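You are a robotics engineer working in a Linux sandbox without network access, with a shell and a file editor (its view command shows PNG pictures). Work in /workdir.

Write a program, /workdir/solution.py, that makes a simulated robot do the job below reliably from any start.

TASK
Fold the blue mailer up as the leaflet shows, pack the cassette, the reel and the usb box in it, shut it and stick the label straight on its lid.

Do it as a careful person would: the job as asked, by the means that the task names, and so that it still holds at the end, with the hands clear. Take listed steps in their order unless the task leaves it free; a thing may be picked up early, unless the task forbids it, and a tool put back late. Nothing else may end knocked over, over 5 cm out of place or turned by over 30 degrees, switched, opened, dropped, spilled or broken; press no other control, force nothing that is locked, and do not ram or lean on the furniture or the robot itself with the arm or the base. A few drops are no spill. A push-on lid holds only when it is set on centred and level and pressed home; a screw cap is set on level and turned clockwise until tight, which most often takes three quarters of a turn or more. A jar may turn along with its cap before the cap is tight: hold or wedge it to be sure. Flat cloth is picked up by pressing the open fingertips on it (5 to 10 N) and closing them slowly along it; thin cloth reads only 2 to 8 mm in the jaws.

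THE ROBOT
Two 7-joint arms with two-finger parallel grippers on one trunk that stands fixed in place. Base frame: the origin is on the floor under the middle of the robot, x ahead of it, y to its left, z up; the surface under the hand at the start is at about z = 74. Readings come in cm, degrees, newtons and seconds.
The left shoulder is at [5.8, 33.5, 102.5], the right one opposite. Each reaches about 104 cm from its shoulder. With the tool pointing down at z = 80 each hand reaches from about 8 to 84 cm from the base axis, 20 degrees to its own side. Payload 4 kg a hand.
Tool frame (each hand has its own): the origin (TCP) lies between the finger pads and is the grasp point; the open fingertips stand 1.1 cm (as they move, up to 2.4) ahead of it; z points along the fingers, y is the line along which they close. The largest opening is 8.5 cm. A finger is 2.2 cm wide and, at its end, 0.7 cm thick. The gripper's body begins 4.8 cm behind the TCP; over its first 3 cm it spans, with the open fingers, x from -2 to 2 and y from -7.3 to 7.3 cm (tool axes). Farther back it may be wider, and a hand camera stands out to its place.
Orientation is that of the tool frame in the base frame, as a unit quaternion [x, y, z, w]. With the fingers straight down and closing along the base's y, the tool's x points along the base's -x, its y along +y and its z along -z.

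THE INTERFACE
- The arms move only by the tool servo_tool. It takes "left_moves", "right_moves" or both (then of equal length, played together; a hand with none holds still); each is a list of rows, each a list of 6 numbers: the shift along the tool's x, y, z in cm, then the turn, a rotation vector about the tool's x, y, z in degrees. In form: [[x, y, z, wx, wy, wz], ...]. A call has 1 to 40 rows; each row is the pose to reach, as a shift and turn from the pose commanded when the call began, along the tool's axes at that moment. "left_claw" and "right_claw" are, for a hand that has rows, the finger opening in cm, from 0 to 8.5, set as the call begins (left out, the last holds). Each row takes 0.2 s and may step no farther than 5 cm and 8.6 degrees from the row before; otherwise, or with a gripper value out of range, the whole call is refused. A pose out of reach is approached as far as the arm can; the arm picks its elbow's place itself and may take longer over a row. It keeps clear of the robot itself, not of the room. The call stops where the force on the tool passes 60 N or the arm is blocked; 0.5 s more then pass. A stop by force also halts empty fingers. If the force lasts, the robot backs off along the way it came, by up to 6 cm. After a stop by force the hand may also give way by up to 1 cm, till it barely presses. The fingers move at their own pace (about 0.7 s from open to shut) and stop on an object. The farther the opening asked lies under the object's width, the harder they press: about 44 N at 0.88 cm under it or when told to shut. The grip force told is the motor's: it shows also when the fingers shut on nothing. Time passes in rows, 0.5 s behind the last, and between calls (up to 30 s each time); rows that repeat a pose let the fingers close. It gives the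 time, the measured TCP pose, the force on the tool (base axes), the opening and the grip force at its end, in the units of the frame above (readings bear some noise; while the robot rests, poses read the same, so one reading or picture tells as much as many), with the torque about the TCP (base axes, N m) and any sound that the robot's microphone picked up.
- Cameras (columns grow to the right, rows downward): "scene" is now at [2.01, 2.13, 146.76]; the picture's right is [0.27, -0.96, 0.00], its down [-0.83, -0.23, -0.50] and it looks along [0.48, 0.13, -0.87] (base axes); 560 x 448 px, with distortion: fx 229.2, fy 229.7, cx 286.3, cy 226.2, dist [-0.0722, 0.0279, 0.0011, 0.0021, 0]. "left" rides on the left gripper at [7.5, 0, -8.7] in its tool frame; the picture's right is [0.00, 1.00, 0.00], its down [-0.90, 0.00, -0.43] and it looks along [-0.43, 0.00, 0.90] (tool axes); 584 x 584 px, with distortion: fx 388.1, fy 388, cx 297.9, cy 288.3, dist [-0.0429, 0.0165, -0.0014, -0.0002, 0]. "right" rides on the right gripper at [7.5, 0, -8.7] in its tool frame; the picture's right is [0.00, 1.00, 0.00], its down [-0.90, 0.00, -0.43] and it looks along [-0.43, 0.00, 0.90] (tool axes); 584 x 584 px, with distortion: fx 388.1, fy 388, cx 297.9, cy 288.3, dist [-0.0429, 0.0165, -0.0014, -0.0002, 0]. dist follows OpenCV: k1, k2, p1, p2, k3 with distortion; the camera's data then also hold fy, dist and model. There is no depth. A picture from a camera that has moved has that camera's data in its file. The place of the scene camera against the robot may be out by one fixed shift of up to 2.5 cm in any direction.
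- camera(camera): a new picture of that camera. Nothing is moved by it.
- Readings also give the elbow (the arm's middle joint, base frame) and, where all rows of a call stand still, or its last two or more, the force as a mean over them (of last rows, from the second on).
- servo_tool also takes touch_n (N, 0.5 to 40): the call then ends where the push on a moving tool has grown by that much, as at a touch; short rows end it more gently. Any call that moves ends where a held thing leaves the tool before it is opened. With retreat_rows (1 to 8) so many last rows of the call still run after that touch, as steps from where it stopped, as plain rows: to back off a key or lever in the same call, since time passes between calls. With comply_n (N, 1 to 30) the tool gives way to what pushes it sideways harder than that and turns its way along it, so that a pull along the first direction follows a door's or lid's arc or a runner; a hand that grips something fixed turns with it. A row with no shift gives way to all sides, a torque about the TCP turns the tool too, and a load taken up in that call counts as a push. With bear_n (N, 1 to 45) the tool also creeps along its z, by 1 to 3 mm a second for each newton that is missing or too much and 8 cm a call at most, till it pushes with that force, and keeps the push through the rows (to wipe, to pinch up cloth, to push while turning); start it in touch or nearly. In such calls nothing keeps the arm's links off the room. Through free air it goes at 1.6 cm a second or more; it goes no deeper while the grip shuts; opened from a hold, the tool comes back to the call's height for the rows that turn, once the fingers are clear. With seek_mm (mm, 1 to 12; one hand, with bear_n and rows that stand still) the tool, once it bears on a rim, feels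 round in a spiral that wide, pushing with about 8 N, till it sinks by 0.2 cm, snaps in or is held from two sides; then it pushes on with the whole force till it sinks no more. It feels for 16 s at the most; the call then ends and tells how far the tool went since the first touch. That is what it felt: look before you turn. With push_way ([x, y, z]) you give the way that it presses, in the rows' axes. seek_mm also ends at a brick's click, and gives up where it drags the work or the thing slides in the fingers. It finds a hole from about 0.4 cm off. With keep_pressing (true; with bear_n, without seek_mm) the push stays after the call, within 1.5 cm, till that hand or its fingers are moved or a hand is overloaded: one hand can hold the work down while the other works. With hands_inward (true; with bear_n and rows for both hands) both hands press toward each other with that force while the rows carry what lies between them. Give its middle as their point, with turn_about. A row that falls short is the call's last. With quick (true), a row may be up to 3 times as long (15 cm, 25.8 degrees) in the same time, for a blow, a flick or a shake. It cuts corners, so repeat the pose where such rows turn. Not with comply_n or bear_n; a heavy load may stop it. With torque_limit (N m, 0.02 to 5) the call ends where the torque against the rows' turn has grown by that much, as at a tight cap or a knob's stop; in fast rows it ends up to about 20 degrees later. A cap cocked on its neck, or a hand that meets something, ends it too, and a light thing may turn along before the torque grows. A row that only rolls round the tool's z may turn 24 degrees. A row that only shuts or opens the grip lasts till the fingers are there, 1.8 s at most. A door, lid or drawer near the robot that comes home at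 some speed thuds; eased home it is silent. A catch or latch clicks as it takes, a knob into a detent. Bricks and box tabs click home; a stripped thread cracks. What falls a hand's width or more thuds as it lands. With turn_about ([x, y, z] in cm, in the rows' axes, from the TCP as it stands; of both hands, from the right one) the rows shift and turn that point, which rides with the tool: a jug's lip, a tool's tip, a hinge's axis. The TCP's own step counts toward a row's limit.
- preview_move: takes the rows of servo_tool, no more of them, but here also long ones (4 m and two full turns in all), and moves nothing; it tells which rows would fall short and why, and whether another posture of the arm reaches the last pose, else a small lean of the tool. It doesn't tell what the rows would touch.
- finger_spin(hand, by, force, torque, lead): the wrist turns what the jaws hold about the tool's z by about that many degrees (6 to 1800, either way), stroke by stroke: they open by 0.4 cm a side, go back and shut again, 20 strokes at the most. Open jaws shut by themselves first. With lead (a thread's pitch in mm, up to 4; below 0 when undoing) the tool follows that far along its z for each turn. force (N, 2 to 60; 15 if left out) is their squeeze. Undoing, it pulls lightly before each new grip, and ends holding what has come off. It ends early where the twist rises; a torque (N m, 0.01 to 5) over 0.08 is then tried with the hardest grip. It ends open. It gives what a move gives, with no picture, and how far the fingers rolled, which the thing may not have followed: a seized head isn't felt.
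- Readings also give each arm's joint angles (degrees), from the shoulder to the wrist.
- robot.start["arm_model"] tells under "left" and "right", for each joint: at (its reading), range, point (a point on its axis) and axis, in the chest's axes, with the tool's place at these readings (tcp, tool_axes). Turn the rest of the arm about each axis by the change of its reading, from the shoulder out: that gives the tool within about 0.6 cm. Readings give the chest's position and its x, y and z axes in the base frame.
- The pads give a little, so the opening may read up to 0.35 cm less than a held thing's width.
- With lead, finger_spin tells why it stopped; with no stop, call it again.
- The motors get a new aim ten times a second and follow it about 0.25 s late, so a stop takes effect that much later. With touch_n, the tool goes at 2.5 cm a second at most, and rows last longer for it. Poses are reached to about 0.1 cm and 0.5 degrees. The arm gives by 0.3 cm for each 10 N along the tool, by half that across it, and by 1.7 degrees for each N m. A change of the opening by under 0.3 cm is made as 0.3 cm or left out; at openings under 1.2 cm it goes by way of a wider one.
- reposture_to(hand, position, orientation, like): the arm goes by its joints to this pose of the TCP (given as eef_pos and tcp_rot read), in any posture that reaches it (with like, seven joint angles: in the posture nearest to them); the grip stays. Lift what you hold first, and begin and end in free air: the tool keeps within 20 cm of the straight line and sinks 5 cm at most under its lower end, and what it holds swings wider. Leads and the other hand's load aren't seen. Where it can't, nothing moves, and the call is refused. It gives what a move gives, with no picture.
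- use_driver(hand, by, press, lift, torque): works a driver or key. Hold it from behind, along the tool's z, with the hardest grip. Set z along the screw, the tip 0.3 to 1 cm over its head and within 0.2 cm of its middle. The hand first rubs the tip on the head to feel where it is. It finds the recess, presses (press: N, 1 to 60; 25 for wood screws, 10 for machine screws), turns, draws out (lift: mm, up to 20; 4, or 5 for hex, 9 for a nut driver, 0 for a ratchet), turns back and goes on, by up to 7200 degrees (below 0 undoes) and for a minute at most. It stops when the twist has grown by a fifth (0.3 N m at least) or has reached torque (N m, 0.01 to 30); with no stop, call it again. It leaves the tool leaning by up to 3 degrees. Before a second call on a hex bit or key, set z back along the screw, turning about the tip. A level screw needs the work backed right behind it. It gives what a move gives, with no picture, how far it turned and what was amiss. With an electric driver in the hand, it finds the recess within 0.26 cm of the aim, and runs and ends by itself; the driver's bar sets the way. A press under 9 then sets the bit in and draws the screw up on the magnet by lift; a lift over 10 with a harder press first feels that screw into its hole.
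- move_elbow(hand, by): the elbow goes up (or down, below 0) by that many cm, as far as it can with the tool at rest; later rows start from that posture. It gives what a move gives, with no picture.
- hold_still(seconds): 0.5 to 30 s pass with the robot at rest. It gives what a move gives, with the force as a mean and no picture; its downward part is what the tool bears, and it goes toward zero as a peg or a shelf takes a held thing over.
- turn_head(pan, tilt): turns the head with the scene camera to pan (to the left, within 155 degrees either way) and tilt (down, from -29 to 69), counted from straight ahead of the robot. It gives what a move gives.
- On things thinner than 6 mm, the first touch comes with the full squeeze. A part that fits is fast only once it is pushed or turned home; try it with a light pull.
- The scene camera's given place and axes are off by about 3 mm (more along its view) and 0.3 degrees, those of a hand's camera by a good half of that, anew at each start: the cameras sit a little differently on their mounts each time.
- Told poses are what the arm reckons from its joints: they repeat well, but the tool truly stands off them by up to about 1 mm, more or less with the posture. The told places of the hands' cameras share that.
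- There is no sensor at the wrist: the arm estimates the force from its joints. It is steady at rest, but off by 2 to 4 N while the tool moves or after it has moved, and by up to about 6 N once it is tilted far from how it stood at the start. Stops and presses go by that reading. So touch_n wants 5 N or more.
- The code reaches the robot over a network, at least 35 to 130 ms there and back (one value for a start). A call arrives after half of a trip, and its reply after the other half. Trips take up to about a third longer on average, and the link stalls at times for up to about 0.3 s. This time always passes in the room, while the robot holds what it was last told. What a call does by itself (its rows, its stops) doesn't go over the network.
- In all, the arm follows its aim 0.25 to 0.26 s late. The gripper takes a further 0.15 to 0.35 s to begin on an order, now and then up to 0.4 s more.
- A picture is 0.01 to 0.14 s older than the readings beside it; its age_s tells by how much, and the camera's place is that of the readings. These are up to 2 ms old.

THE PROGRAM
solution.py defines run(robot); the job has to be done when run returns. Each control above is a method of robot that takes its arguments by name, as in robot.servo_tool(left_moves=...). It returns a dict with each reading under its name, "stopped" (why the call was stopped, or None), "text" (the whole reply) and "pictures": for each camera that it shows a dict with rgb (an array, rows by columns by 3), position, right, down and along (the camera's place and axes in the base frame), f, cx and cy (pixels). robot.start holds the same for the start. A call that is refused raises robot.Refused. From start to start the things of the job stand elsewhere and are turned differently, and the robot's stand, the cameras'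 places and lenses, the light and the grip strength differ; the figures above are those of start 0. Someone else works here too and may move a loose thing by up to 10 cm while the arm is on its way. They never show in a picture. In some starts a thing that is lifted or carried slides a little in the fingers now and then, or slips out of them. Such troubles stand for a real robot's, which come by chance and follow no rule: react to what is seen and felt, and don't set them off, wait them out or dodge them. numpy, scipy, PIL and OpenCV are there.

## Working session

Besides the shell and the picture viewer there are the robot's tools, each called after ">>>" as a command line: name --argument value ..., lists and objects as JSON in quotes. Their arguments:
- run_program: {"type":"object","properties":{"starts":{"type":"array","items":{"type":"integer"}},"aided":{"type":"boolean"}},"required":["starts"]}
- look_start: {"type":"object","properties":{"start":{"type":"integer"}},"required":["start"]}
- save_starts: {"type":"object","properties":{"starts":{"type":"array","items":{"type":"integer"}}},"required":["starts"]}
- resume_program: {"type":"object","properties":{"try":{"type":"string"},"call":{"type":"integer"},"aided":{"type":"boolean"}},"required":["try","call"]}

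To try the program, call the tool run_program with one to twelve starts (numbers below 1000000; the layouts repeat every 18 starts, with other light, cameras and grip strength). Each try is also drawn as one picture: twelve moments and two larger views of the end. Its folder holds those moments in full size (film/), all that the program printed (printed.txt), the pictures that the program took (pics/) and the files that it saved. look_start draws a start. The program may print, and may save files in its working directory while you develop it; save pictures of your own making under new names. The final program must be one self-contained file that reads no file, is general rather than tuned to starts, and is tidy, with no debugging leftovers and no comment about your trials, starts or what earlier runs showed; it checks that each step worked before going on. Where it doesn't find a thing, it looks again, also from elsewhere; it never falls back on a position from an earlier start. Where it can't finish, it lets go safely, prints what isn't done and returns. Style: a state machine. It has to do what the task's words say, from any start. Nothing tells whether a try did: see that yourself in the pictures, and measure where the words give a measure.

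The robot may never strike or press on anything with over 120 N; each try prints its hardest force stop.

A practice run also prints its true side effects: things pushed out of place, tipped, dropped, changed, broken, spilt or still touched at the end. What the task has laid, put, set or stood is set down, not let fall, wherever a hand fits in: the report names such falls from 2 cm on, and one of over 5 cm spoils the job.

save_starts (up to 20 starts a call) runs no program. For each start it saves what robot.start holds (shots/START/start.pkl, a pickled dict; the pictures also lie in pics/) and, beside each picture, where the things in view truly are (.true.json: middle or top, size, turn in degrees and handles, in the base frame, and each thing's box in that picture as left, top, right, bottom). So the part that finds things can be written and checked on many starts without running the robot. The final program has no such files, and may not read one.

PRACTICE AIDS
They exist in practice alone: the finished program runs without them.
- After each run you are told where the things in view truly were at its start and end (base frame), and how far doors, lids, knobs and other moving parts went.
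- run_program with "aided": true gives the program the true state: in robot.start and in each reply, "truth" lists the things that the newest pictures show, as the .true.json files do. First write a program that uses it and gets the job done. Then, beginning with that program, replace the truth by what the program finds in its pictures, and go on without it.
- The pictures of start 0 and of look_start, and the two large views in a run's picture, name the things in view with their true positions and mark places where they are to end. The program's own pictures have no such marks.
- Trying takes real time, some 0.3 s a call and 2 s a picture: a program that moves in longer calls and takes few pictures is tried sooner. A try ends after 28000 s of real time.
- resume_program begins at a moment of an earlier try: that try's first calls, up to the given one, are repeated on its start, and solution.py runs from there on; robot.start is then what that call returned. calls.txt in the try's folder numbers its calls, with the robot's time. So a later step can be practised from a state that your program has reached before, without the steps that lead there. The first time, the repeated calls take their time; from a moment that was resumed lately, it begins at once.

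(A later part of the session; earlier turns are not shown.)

```bash
cd /workdir/runs; for s in 49 50; do echo == $s; awk '/^STATE .* roll_side right/{c++} c==1' 061_start$s/log.txt | head -32 | cut -c1-190; done; echo; awk '/^STATE .* roll_side left/{c++} c==1' 061_start49/log.txt | head -26 | cut -c1-190
```

```text
== 49
STATE 30 roll_side right call 209 t 461
  213 467s hold:1077<hold_tray:1082 l[52.6,-6.9,76.7]F[-2,2,13]w0.00g28 |   
  214 469s roll_side:1446 l[52.6,-6.9,76.7]F[-2,2,13]w0.00g28 r[51.4,-33.0,81.3]F[-2,0,4]w7.20g0 |   
  215 471s roll_side:1447 l[52.6,-6.9,76.7]F[-2,2,13]w0.00g28 r[53.1,-18.3,82.2]F[-2,-2,2]w7.20g0 | RO=90 RT=15 RI=35 RBE=90  
  216 472s roll_side:1450 l[52.6,-6.9,76.7]F[-1,1,12]w0.00g28 r[53.0,-19.1,81.7]F[-1,0,6]w5.44g1 |   
  217 473s roll_side:1450 l[52.6,-6.9,76.7]F[-2,2,13]w0.00g28 r[53.1,-18.7,81.8]F[-1,1,6]w5.44g2 | RT=25 RI=40  
  218 475s roll_side:1450 l[52.6,-6.9,76.7]F[-2,2,13]w0.00g28 r[53.1,-18.0,81.6]F[-0,0,4]w5.44g2 | RT=38 RI=42  
  219 476s roll_side:1450 l[52.6,-6.9,76.7]F[-2,2,13]w0.00g27 r[53.2,-17.5,81.4]F[-2,1,4]w5.15g1 | RT=53  
  220 477s roll_side:1450 l[52.6,-6.9,76.7]F[-2,2,13]w0.00g29 r[53.3,-17.0,81.1]F[-1,1,4]w4.77g1 | RT=68  
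  221 480s let_go:1086<leave_tray:1090 l[49.8,4.8,92.6]F[1,1,-2]w0.00g31 | RT=70  
  222 481s roll_side:1450 r[53.2,-16.6,80.5]F[-2,1,2]w4.48g1 | RT=81 RI=43  
  223 483s roll_side:1450 r[52.9,-16.6,79.5]F[-2,1,2]w3.90g2 | RT=97  
  224 485s roll_side:1450 r[52.4,-17.1,78.8]F[-1,1,4]w2.94g2 | RI=57  
  225 486s roll_side:1450 r[52.3,-17.6,78.5]F[-3,2,4]w2.30g15 | RT=91 RI=73  
  226 488s roll_side:1457 r[52.3,-17.7,78.6]F[-2,3,6]w1.73g8 | RT=76 RI=95  
  227 490s roll_side:1459 r[52.3,-17.8,78.5]F[-5,1,15]w0.93g28 | RT=71 RI=109  
  228 492s roll_side:1460 r[52.3,-17.8,78.5]F[-1,2,1]w1.44g0 | RT=77 RI=102  
  229 494s roll_side:1461 r[52.1,-17.7,77.3]F[-2,1,25]w1.44g0 | RT=90 RI=90  heard: click, click
  230 495s roll_side:1464 r[52.2,-17.8,78.4]F[-2,0,1]w2.53g0 |   
  231 497s roll_side:1465 r[46.9,-25.2,93.1]F[-2,2,1]w2.53g0 |   
  232 500s look:976<roll_side:1466 l[49.3,6.2,99.1]F[-1,-0,-3]w0.00g30 r[49.4,-24.0,99.1]F[-1,1,1]w0.00g28 |   
LOOK 233 52.6,-9.1,262.7 front=88 back=91 lid=-11 LBE=90 LFE=87 RO=91 RT=91 RI=86 RBE=87 RFE=85 cpu3.6  || off -0.03,0.16,0.4 LBE-3 RI+3 RBE+3 RFE+4
== 50
STATE 26 roll_side right call 163 t 392
  167 398s hold:1077<hold_tray:1082 l[48.4,1.5,76.8]F[-2,1,13]w0.00g30 |   
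  168 400s roll_side:1446 l[48.4,1.5,76.8]F[-2,1,13]w0.00g30 r[45.7,-24.5,81.1]F[-0,1,1]w7.21g0 |   
  169 401s roll_side:1447 l[48.4,1.5,76.8]F[-2,1,12]w0.00g29 r[48.3,-9.8,82.2]F[-2,-2,1]w7.24g0 | RBE=90 RI=37 RT=13 RO=90  
  170 403s roll_side:1450 l[48.4,1.5,76.8]F[-2,1,13]w0.00g30 r[48.0,-10.6,81.8]F[-0,-0,2]w5.44g1 |   
  171 404s roll_side:1450 l[48.4,1.5,76.8]F[-2,1,13]w0.00g30 r[48.2,-10.1,81.8]F[-0,-2,2]w5.47g1 | RI=41 RT=22  
  172 406s roll_side:1450 l[48.4,1.5,76.8]F[-2,1,13]w0.00g30 r[48.2,-9.6,81.7]F[-2,-2,2]w5.20g1 | RI=48 RT=32  
  173 407s roll_side:1450 l[48.4,1.5,76.8]F[-2,2,13]w0.00g30 r[48.3,-8.9,81.5]F[-1,-2,2]w5.17g1 | RT=46  
  174 408s roll_side:1450 l[48.4,1.5,76.8]F[-2,1,13]w0.00g30 r[48.4,-8.5,81.2]F[-1,-0,0]w4.79g1 | RI=50 RT=58  
  175 410s let_go:1086<leave_tray:1090 l[46.1,13.3,92.6]F[-1,-1,-0]w0.00g31 |   
  176 412s roll_side:1450 r[48.3,-8.1,80.5]F[-0,-0,2]w4.49g1 | RI=54 RT=71  
  177 413s roll_side:1450 r[48.0,-8.1,79.5]F[1,-0,4]w3.91g1 | RI=65 RT=77  
  178 414s roll_side:1450 r[47.5,-8.5,78.9]F[0,0,-0]w2.96g0 | RI=79  
  179 416s roll_side:1450 r[47.4,-9.0,78.5]F[1,1,1]w2.01g1 | RI=90  
  180 417s roll_side:1457 r[47.3,-9.2,78.5]F[1,2,3]w1.39g6 | RI=103 RT=71  
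  181 418s roll_side:1459 r[47.3,-9.2,78.3]F[-1,0,11]w0.92g21 | RI=110  
  182 420s roll_side:1460 r[47.4,-9.2,78.3]F[0,1,1]w1.43g0 |   
  183 422s roll_side:1461 r[47.3,-9.1,77.5]F[-0,2,23]w1.43g0 |   
  184 424s roll_side:1459 r[47.4,-9.3,77.8]F[0,2,-0]w0.92g22 |   
  185 425s roll_side:1460 r[47.4,-9.3,77.8]F[0,2,-0]w1.43g0 |   
  186 427s roll_side:1461 r[47.2,-9.2,77.5]F[-1,1,29]w1.43g0 |   
  187 429s roll_side:1459 r[47.3,-9.3,77.9]F[0,-0,-1]w0.92g22 | RI=111 BM@48.4,-0.3,74.5,-100.0t1  
  188 431s roll_side:1460 r[47.3,-9.3,77.8]F[0,-1,-1]w1.50g1 | RI=107 RT=68 BM@48.3,-0.5,74.2,-100.0t0  
  189 432s roll_side:1461 r[47.3,-9.3,77.4]F[-0,-0,36]w1.50g2 | RI=103 RT=72  
  190 434s roll_side:1459 r[47.3,-9.3,77.8]F[-0,-0,-1]w0.92g19 | RI=111 RT=69 BM@48.6,-0.3,74.4,-100.0t2  
  191 436s roll_side:1460 r[47.3,-9.3,77.8]F[-1,-0,-1]w1.50g1 | RI=107 BM@48.5,-0.5,74.2,-100.0t1  
  192 438s roll_side:1461 r[47.3,-9.2,77.4]F[-0,1,37]w1.50g1 | RI=103 RT=72  
  193 439s roll_side:1464 r[47.3,-9.3,78.5]F[1,-0,2]w7.04g1 | RI=66 RT=47 RO=77 BM@48.3,-1.7,74.1,-101.0t0  
  194 442s roll_side:1465 r[41.7,-16.3,93.2]F[-0,0,-0]w7.00g0 | RT=43 RO=51 BM@47.6,0.3,74.1,-102.0t0  
  195 445s look:976<roll_side:1466 l[44.9,14.5,99.2]F[0,-1,-2]w0.00g30 r[44.9,-15.5,99.2]F[-0,1,-2]w0.00g30 |   
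LOOK 196 47.6,0.3,257.4 front=88 back=91 lid=-11 LBE=90 LFE=90 RO=51 RT=45 RI=61 RBE=90 RFE=90 cpu3.4  || off -0.04,-0.04,0.5 RI+5 RBE-3

STATE 39 roll_side left call 260 t 558
  264 565s hold:1077<hold_tray:1082 r[47.6,-18.6,76.8]F[-2,-1,17]w0.00g27 |   
  265 567s roll_side:1446 l[49.5,7.5,81.2]F[-0,-0,-3]w7.20g0 r[47.6,-18.6,76.8]F[-2,-0,16]w0.00g28 |   
  266 568s roll_side:1447 l[49.5,-7.4,82.2]F[-1,1,-3]w7.20g0 r[47.6,-18.6,76.8]F[-2,-0,17]w0.00g28 | LI=38 LT=15 LO=90 LBE=90 LFE=90  
  267 570s roll_side:1450 l[49.4,-6.5,81.7]F[0,1,-2]w5.47g2 r[47.6,-18.7,76.7]F[-2,-1,17]w0.00g28 | LI=40  
  268 571s roll_side:1450 l[49.4,-7.0,81.8]F[0,2,-2]w5.44g1 r[47.6,-18.7,76.8]F[-2,-1,17]w0.00g28 | LT=25  
  269 572s roll_side:1450 l[49.4,-7.6,81.7]F[-1,3,-2]w5.28g1 r[47.6,-18.7,76.8]F[-2,-1,17]w0.00g28 | LI=46 LT=35  
  270 574s roll_side:1450 l[49.4,-8.2,81.4]F[-0,1,0]w5.12g1 r[47.6,-18.7,76.7]F[-2,-1,17]w0.00g28 | LI=48 LT=48  
  271 575s roll_side:1450 l[49.4,-8.7,81.1]F[1,2,-1]w4.80g0 r[47.6,-18.7,76.7]F[-2,-1,17]w0.00g28 | LT=60  
  272 578s let_go:1086<leave_tray:1090 r[43.2,-29.9,92.6]F[-1,1,1]w0.00g30 |   
  273 579s roll_side:1450 l[49.3,-9.1,80.5]F[1,2,1]w4.42g0 | LT=77  
  274 580s roll_side:1450 l[48.9,-9.0,79.4]F[0,2,1]w3.90g1 | LT=94  
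  275 582s roll_side:1450 l[48.5,-8.5,78.8]F[0,0,1]w2.94g2 | LI=57 LT=98  
  276 583s roll_side:1450 l[48.5,-8.0,78.5]F[0,1,3]w2.27g15 | LI=74 LT=90  
  277 585s roll_side:1457 l[48.5,-7.8,78.6]F[0,-1,4]w1.79g13 | LI=92 LT=78  
  278 586s roll_side:1459 l[48.5,-7.8,78.5]F[-1,2,14]w0.93g28 | LI=109 LT=71 BM@47.8,-16.7,74.2,-90.0t0  
  279 589s roll_side:1460 l[48.6,-7.7,78.5]F[0,-1,-0]w1.44g0 | LI=104 LT=75  
  280 590s roll_side:1461 l[48.4,-7.7,77.3]F[0,-1,20]w1.44g0 | LI=92 LT=88  heard: click, click
  281 592s roll_side:1464 l[48.5,-7.7,78.3]F[1,-0,-1]w2.53g0 |   
  282 594s roll_side:1465 l[44.1,0.3,93.1]F[1,1,0]w2.53g0 |   
  283 596s look:976<roll_side:1466 l[44.4,-1.5,99.1]F[0,1,-2]w0.00g28 r[44.5,-31.6,99.2]F[-2,1,0]w0.00g31 |   
LOOK 284 47.9,-16.5,-89.9 front=88 back=91 lid=-12 LO=90 LT=91 LI=86 LBE=86 LFE=84 cpu3.9  || off 0.02,0.08,0.6 LT-3 LI+5 LFE+5
```

```bash
cd /workdir/runs; for r in 051 052 053 054 055 056 057; do echo == $r; grep -E 'roll_side:' ${r}_start51/log.txt | sed -E 's/ roll_side:[0-9]+//; s/l\[[^]]*\]F\[[^]]*\]w[0-9.]+g[0-9]+T\[[^]]*\]//; s/T\[[^]]*\]//; s/r\[[0-9.-]+,[0-9.-]+,/z/; s/ +/ /g' | awk '{ $1=""; $2=""; printf "%s;", $0 }' | cut -c1-1500; echo; done
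```

```text
== 051
  l[47.3,-10.2,76.8]F[0,0,15]w0.0 z81.1]F[0,-1,1]w7.2 |;  l[47.3,-10.2,76.8]F[1,0,15]w0.0 z82.1]F[1,-2,1]w7.2 | RFE=90 RO=90.4 RI=35.9 RT=14.6;  l[47.3,-10.2,76.8]F[1,0,15]w0.0 z82.0]F[2,1,4]w7.0 | RI=42.8 RT=22.1;  l[47.3,-10.2,76.8]F[1,0,15]w0.0 z81.6]F[0,-1,2]w6.5 | RI=56.0 RT=25.7;  l[47.3,-10.2,76.8]F[1,0,15]w0.0 z81.4]F[1,1,1]w5.9 | RI=69.9 RT=26.1;  z81.0]F[0,2,1]w5.3 | RI=86.8 RT=24.8;  z80.5]F[2,2,2]w4.6 | RO=88.4 RI=102.6 RT=23.7;  z79.6]F[-0,0,1]w3.8 | RO=87.6 RI=119.9 RT=22.0;  z78.8]F[1,0,1]w2.8 | RO=90.1 RI=133.7;  z78.6]F[2,1,1]w2.0 | RO=90.5 RI=131.6 RT=33.5;  z78.5]F[2,2,5]w1.4 | RI=124.4 RT=49.0;  z77.6]F[1,-2,24]w1.4 | RO=90.0 RI=114.1 RT=61.2;  z77.5]F[-0,-1,19]w1.6 | RI=105.9 RT=67.4;  z77.5]F[0,-3,9]w1.2 | RI=109.4 RT=68.2;  z77.5]F[0,0,4]w1.2 | RI=108.9 RT=69.2 stopped in row 5 (right hand): the held thing left the tool; the commanded pose is now the measured one;  l[43.6,1.2,92.6]F[2,0,0]w0.0 z77.5]F[1,-6,38]w1.1 | RI=108.1 RT=69.9;  z77.5]F[-1,-5,22]w1.7 |;  z77.6]F[1,-0,5]w1.1 | RI=110.4 RT=68.4 stopped in row 4 (right hand): the held thing left the tool; the commanded pose is now the measured one;  l[43.6,1.2,92.6]F[2,0,1]w0.0 z77.6]F[2,-2,11]w1.1 |;  z77.5]F[3,-3,37]w1.1 | RI=109.5 RT=69.3;  z77.5]F[4,-1,21]w1.7 |;  z77.5]F[2,-1,11]w1.2 | RI=108.9;  z77.5]F[4,-3,37]w1.2 | RI=108.0 RT=70.0;  z77.5]F[4,-1,22]w1.7 |;  z77.5]F[3,-2,13]w1.0 | RI=110.9 RT=69.1;  z77.5]F[2,-3,38]w1.0 |;  z77.5]F[2,-1,21]w1.7 | RI=106.2;  z77.5]F[1,0,11]w1.1 | RI=109.1;  z

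== 052
  l[47.3,-10.2,76.8]F[0,0,15]w0.00g25 z81.1]F[0,-1,1]w7.21g0 |;  l[47.3,-10.2,76.8]F[1,0,15]w0.00g25 z82.1]F[1,-2,1]w7.21g1 | RFE=90 RO=90.4 RI=35.9 RT=14.6;  l[47.3,-10.2,76.8]F[1,0,15]w0.00g25 z82.0]F[2,1,4]w6.96g1 | RI=42.8 RT=22.1;  l[47.3,-10.2,76.8]F[1,0,15]w0.00g25 z81.6]F[0,-1,2]w6.48g1 | RI=56.0 RT=25.7;  l[47.3,-10.2,76.8]F[1,0,15]w0.00g25 z81.4]F[1,1,1]w5.88g1 | RI=69.9 RT=26.1;  z81.0]F[0,2,1]w5.28g0 | RI=86.8 RT=24.8;  z80.5]F[2,2,2]w4.60g1 | RO=88.4 RI=102.6 RT=23.7;  z79.6]F[-0,0,1]w3.76g1 | RO=87.6 RI=119.9 RT=22.0;  z78.8]F[1,0,1]w2.76g1 | RO=90.1 RI=133.7;  z78.6]F[2,1,1]w2.04g10 | RO=90.5 RI=131.6 RT=33.5;  z78.5]F[2,2,5]w1.40g4 | RI=124.4 RT=49.0;  z77.6]F[1,-2,24]w1.36g5 | RO=90.0 RI=114.1 RT=61.2;  z77.7]F[0,-0,3]w1.68g0 | RO=90.3 RI=119.8 RT=54.0;  z77.7]F[-1,-3,13]w1.04g13 | RI=121.5 RT=57.6;  z77.6]F[-0,-5,36]w1.04g13 | RI=115.6 RT=64.2;  z77.6]F[1,-1,6]w1.28g0 | RI=115.9 RT=61.6;  z77.6]F[0,-3,12]w0.96g10 | RI=117.5 RT=62.2;  z77.5]F[0,-5,37]w1.00g10 | RI=112.1 RT=67.8;  z77.6]F[1,-0,3]w1.28g1 | RI=112.7 RT=65.2;  z77.5]F[-1,-2,19]w1.72g0 | RI=106.3 RT=68.7;  z77.5]F[1,2,18]w1.72g0 | RT=69.6;  z77.5]F[1,4,20]w1.72g2 | RT=69.9;  z77.5]F[1,4,20]w1.76g2 |;  z77.5]F[1,-4,21]w1.68g0 | BM@47.0,-12.6,74.1,-94.0t0;  z77.5]F[0,-2,11]w0.96g10 | RO=90.0 RI=111.3 RT=68.7;  z77.5]F[2,-4,35]w0.96g10 |;  z77.6]F[3,0,5]w1.28g0 | RT=66.7;  z77.5]F[1,-2,20]w1.72g0 | RI=106.5 RT=68.6;  z77.5]F[1,2,20]w1.72g0 | RI=105.9 RT=69.5;  z77.5]F[3,3,19]w1.72g1 | RI=105.6 RT=70.

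== 053
  l[47.3,-10.2,76.8]F[0,0,15]w0.00g25 z81.1]F[0,-1,1]w7.21g0 |;  l[47.3,-10.2,76.8]F[1,0,14]w0.00g25 z82.1]F[1,-2,1]w7.21g1 | RFE=90 RO=90.4 RI=36.1 RT=14.4;  l[47.3,-10.2,76.8]F[1,1,15]w0.00g25 z82.0]F[2,1,4]w6.96g1 | RI=42.1 RT=22.8;  l[47.3,-10.2,76.8]F[1,0,15]w0.00g25 z81.6]F[0,-1,2]w6.48g1 | RI=53.3 RT=27.9;  l[47.3,-10.2,76.8]F[0,1,15]w0.00g25 z81.3]F[0,1,0]w5.88g1 | RI=67.3 RT=28.9;  z81.0]F[-1,2,1]w5.32g0 | RI=82.4;  z80.5]F[3,2,2]w4.60g0 | RO=88.5 RI=99.1 RT=27.5;  z79.6]F[1,1,2]w3.76g0 | RO=87.4 RI=116.2 RT=26.1;  z78.8]F[1,-1,1]w2.81g1 | RO=89.9 RI=130.8 RT=25.0;  z78.6]F[3,1,2]w1.93g10 | RO=90.5 RT=35.6;  z78.5]F[2,2,5]w1.48g4 | RI=125.3 RT=47.1;  z77.6]F[2,-2,26]w1.44g5 | RO=90.1 RI=117.3 RT=57.1;  z77.7]F[2,1,2]w1.64g1 | RI=121.8 RT=51.6;  hold:1050<roll_side:1429 l[47.9,-7.8,77.6]F[6,-2,33]w0.00g28 | LFE=87 RI=122.1 RT=49.6;  l[47.9,-7.8,77.6]F[6,-1,33]w0.00g28 z77.7]F[0,-3,20]w1.68g2 | RI=119.7 RT=52.0;  l[47.9,-7.8,77.6]F[6,-1,33]w0.00g28 z77.7]F[1,2,19]w1.68g1 | RI=117.0 RT=54.8;  l[47.9,-7.8,77.6]F[6,-1,33]w0.00g28 z77.7]F[1,4,19]w1.68g1 | RI=116.3 RT=55.6;  l[47.9,-7.8,77.6]F[6,-1,33]w0.00g28 z77.7]F[2,8,16]w1.68g2 | RI=116.0 RT=56.0;  l[47.9,-7.8,77.6]F[6,-1,33]w0.00g28 z77.7]F[2,11,16]w1.68g1 | RT=56.3;  l[47.9,-7.8,77.6]F[6,-1,33]w0.00g28 z77.7]F[3,14,17]w1.68g1 |;  l[47.9,-7.8,77.6]F[6,-1,33]w0.00g28 z77.6]F[4,15,15]w1.68g1 |;  l[47.9,-7.8,77.6]F[6,-1,33]w0.00g29 z77.6]F[2,14,26]w1.68g1 | RI=115.0 RT=57.6;  l[47.9,-7.8,77.6]F[6,-1,34]w0.00g28 z77.6]F[0

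== 054
  l[47.3,-10.2,76.8]F[0,0,15]w0.00g25 z81.1]F[0,-1,1]w7.21g0 |;  l[47.3,-10.2,76.8]F[1,0,14]w0.00g25 z82.1]F[1,-2,1]w7.21g1 | RFE=90 RO=90.4 RI=36.1 RT=14.4;  l[47.3,-10.2,76.8]F[1,1,15]w0.00g25 z82.0]F[2,1,4]w6.96g1 | RI=42.1 RT=22.8;  l[47.3,-10.2,76.8]F[1,0,15]w0.00g25 z81.6]F[0,-1,2]w6.48g1 | RI=53.3 RT=27.9;  l[47.3,-10.2,76.8]F[0,1,15]w0.00g25 z81.3]F[0,1,0]w5.88g1 | RI=67.3 RT=28.9;  z81.0]F[-1,2,1]w5.32g0 | RI=82.4;  z80.5]F[3,2,2]w4.60g0 | RO=88.5 RI=99.1 RT=27.5;  z79.6]F[1,1,2]w3.76g0 | RO=87.4 RI=116.2 RT=26.1;  z78.8]F[1,-1,1]w2.81g1 | RO=89.9 RI=130.8 RT=25.0;  z78.6]F[3,1,2]w1.93g10 | RO=90.5 RT=35.6;  z78.5]F[2,2,5]w1.48g4 | RI=125.3 RT=47.1;  z77.6]F[2,-2,26]w1.44g5 | RO=90.1 RI=117.3 RT=57.1;  z77.7]F[2,1,2]w1.64g1 | RI=121.8 RT=51.6;  z77.4]F[1,-3,28]w1.64g1 | RO=89.6 RI=101.5 RT=71.6;  z77.4]F[1,-2,23]w1.64g1 | RT=71.9;  z77.4]F[1,-2,25]w1.72g2 |;  z77.5]F[0,0,25]w1.76g4 | RI=101.9;  z77.5]F[0,-0,25]w1.80g5 | RI=102.6 RT=71.5;  z77.5]F[1,2,24]w1.80g5 | RI=103.8 RT=70.8;  z77.5]F[2,2,24]w1.80g5 | RI=105.3 RT=70.1;  z77.5]F[2,1,24]w1.76g5 | RI=106.5 RT=69.6;  z77.5]F[4,0,24]w1.76g3 | RI=108.6;  z77.5]F[4,2,24]w1.80g4 | RI=109.1;  z77.5]F[4,-4,32]w1.80g5 | RO=89.5 RI=103.4 RT=68.4;  z78.3]F[-1,-1,1]w7.04g0 | RO=84.3 RI=86.1 RT=46.5 BM@47.1,-13.5,74.1,-94.0t0;  z93.3]F[1,-2,2]w7.04g0 | RO=51.7 RI=73.0 RT=40.6 BM@46.7,-12.3,74.1,-96.0t0;  look:949<roll_side:1440 l[43.9,2.7,99.1]F[1,0,-1]w0.00g28 z99.1]F[1,1,1]w0.00g27 |;  l[46.9,-10.2,76.7]F[-1,-0,14]w0.00g25 z

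== 055
  z81.1]F[0,-1,1]w7.21g0 |;  z82.1]F[1,-2,1]w7.21g1 | RFE=90 RO=90.4 RI=35.9 RT=14.6;  z82.0]F[2,1,4]w6.96g1 | RI=42.8 RT=22.1;  z81.6]F[0,-1,2]w6.48g1 | RI=56.0 RT=25.7;  z81.4]F[1,1,1]w5.88g1 | RI=69.9 RT=26.1;  z81.0]F[0,2,1]w5.28g0 | RI=86.8 RT=24.8;  z80.5]F[2,2,2]w4.60g1 | RO=88.4 RI=102.6 RT=23.7;  z79.6]F[-0,0,1]w3.76g1 | RO=87.6 RI=119.9 RT=22.0;  z78.8]F[1,0,1]w2.76g1 | RO=90.1 RI=133.7;  z78.6]F[2,1,1]w2.04g10 | RO=90.5 RI=131.6 RT=33.5;  z78.5]F[2,2,5]w1.40g4 | RI=124.4 RT=49.0;  z77.6]F[1,-2,24]w1.36g5 | RO=90.0 RI=114.1 RT=61.2;  z77.7]F[0,-0,3]w1.68g0 | RO=90.3 RI=119.8 RT=54.0;  z77.5]F[0,-1,29]w1.68g0 | RO=90.0 RI=104.8 RT=68.4;  z77.5]F[1,-2,24]w1.68g0 | RI=108.0 RT=69.3;  z77.5]F[2,-0,25]w1.76g3 | RI=109.1;  z77.5]F[2,1,25]w1.72g2 | RI=110.5;  z77.5]F[1,1,24]w1.76g4 |;  z77.5]F[1,1,24]w1.80g5 |;  z77.5]F[1,1,24]w1.80g4 |;  z77.5]F[2,2,24]w1.84g7 |;  z77.5]F[2,0,23]w1.96g9 |;  z77.5]F[2,2,22]w2.00g9 | RI=111.3 RT=68.7;  z77.5]F[3,1,24]w2.04g10 | RI=111.7 RT=68.3;  z77.6]F[0,-0,3]w1.88g4 | RI=112.6 RT=67.3 BM@47.6,-13.2,74.2,-96.0t0;  z77.5]F[4,-3,35]w1.88g4 | RI=111.7 RT=68.2;  z77.6]F[0,-2,3]w1.76g2 | RI=115.4 RT=62.8;  z77.5]F[-0,-4,37]w1.76g2 | RI=111.3 RT=66.7;  z77.5]F[1,-1,6]w1.72g3 | RT=64.6;  z77.5]F[4,-2,38]w1.76g2 | RI=108.4 RT=67.2;

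== 056
  z81.1]F[0,-1,1]w7.21g0 |;  z82.1]F[1,-2,1]w7.21g1 | back=91.7 RFE=90 RO=90.4 RI=35.9 RT=14.6;  z82.0]F[2,1,4]w6.96g1 | RI=42.8 RT=22.1;  z81.6]F[0,-1,2]w6.48g1 | RI=56.0 RT=25.7;  z81.4]F[1,1,1]w5.88g1 | RI=69.9 RT=26.1;  z81.0]F[0,2,1]w5.28g0 | front=91.7 RI=86.8 RT=24.8;  z80.5]F[2,2,2]w4.60g1 | RO=88.4 RI=102.6 RT=23.7;  z79.6]F[-0,0,1]w3.76g1 | RO=87.6 RI=119.9 RT=22.0;  z78.8]F[1,0,1]w2.76g1 | RO=90.1 RI=133.7;  z78.6]F[2,1,1]w2.04g10 | RO=90.5 RI=131.6 RT=33.5;  z78.5]F[2,2,5]w1.40g4 | RI=124.4 RT=49.0;  z77.6]F[1,-2,24]w1.36g5 | RO=90.0 RI=114.1 RT=61.2;  z77.7]F[0,-0,3]w1.68g0 | RO=90.3 RI=119.8 RT=54.0;  | back=83.3 front=85.6 lid=-17 RT=51.7 BM@47.1,-12.8,74.1,-94.0t0;  z77.7]F[0,-2,13]w1.72g2 | RI=118.0 RT=53.4;  z77.7]F[1,-1,19]w1.72g2 | RI=116.6 RT=54.8;  z77.6]F[0,-2,24]w1.76g3 | RI=114.7 RT=56.6;  z77.5]F[1,-2,28]w1.80g4 | RI=112.4 RT=58.8;  z77.5]F[1,-1,26]w1.76g3 | RI=110.0 RT=62.9;  z77.5]F[3,-1,25]w1.76g3 | RI=106.4 RT=68.4;  z77.4]F[3,0,27]w1.84g5 | RFE=92 RT=69.0;  z77.5]F[3,2,27]w1.84g5 |;  z77.5]F[2,1,26]w1.88g7 | RI=106.6;  z77.5]F[1,1,25]w1.93g7 | RI=107.0;  z77.5]F[2,1,23]w1.93g7 | RI=108.7;  z77.5]F[1,2,24]w1.88g7 | RI=109.8;  z77.6]F[-1,-0,7]w1.72g2 | RO=90.1 RI=114.4 RT=65.0;  z77.4]F[3,0,37]w1.76g3 | RO=90.4 RI=110.2 RT=68.7;  z77.6]F[1,-0,2]w1.68g1 | RI=113.7 RT=63.5 stopped in row 2 (right hand): the held thing left the tool; the commanded pose is now the measured one;  z77.6]F[0,-1,4]w1.68g1 | RI=114.1;  z77.4]F[4,-1,36]w1.76g3 | RI=108.1 RT

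== 057
  z81.1]F[0,-1,1]w7.21g0 |;  z82.1]F[1,-2,1]w7.21g1 | RFE=90 RO=90.4 RI=36.1 RT=14.4;  z81.7]F[1,0,5]w5.45g1 | RI=37.3 RT=15.0;  z81.7]F[1,-1,3]w5.45g0 | RI=39.3 RT=24.6;  z81.6]F[3,2,4]w5.45g2 | RI=41.4 RT=37.6;  z81.4]F[1,0,2]w5.08g1 | RO=89.6 RI=43.1 RT=51.9;  z81.0]F[1,2,2]w4.80g1 | RI=43.4 RT=66.9;  z80.4]F[2,0,4]w4.52g0 | RO=88.8 RI=52.6 RT=73.1;  z79.5]F[3,-1,4]w3.96g1 | RO=87.6 RI=62.9 RT=79.7;  z78.8]F[0,1,-1]w3.00g1 | RO=88.3 RI=79.2 RT=77.2;  z78.5]F[2,-0,4]w1.96g4 | RO=89.2 RI=88.8 RT=79.8;  z78.3]F[1,1,2]w1.48g0 | RO=89.9 RI=109.6 RT=69.3 stopped in row 3 (right hand): the held thing left the tool; the commanded pose is now the measured one;  z78.4]F[2,1,2]w1.48g0 |;  z77.5]F[0,-0,17]w1.48g0 | RI=109.2 RT=69.6;  z77.5]F[-1,-0,9]w1.04g3 | RI=109.6 RT=69.3;  z77.5]F[0,-2,26]w1.04g2 |;  z77.5]F[1,-1,16]w1.64g0 |;  z77.5]F[2,-0,9]w1.04g6 |;  z77.5]F[4,-1,36]w1.04g6 |;  z77.5]F[3,-0,18]w1.59g0 |;  z77.5]F[3,-0,11]w1.04g1 | RI=109.5 RT=69.3;  z77.4]F[5,-2,45]w1.08g2 | RI=108.6 RT=70.1;  z77.5]F[4,0,17]w1.56g0 | RI=109.1 RT=69.6;  z77.5]F[3,2,2]w1.00g2 | RI=101.4 RT=78.7 stopped in row 4 (right hand): the held thing left the tool; the commanded pose is now the measured one;  z77.5]F[3,4,7]w0.96g2 |;  z77.2]F[6,-1,40]w1.00g2 | RI=86.2 RT=94.2 heard: click, click;  z78.3]F[-1,0,1]w2.48g0 | RT=93.1;  z93.3]F[2,-1,2]w2.48g0 |;  look:949<roll_side:1434 z99.1]F[2,0,0]w0.00g28 |;
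```

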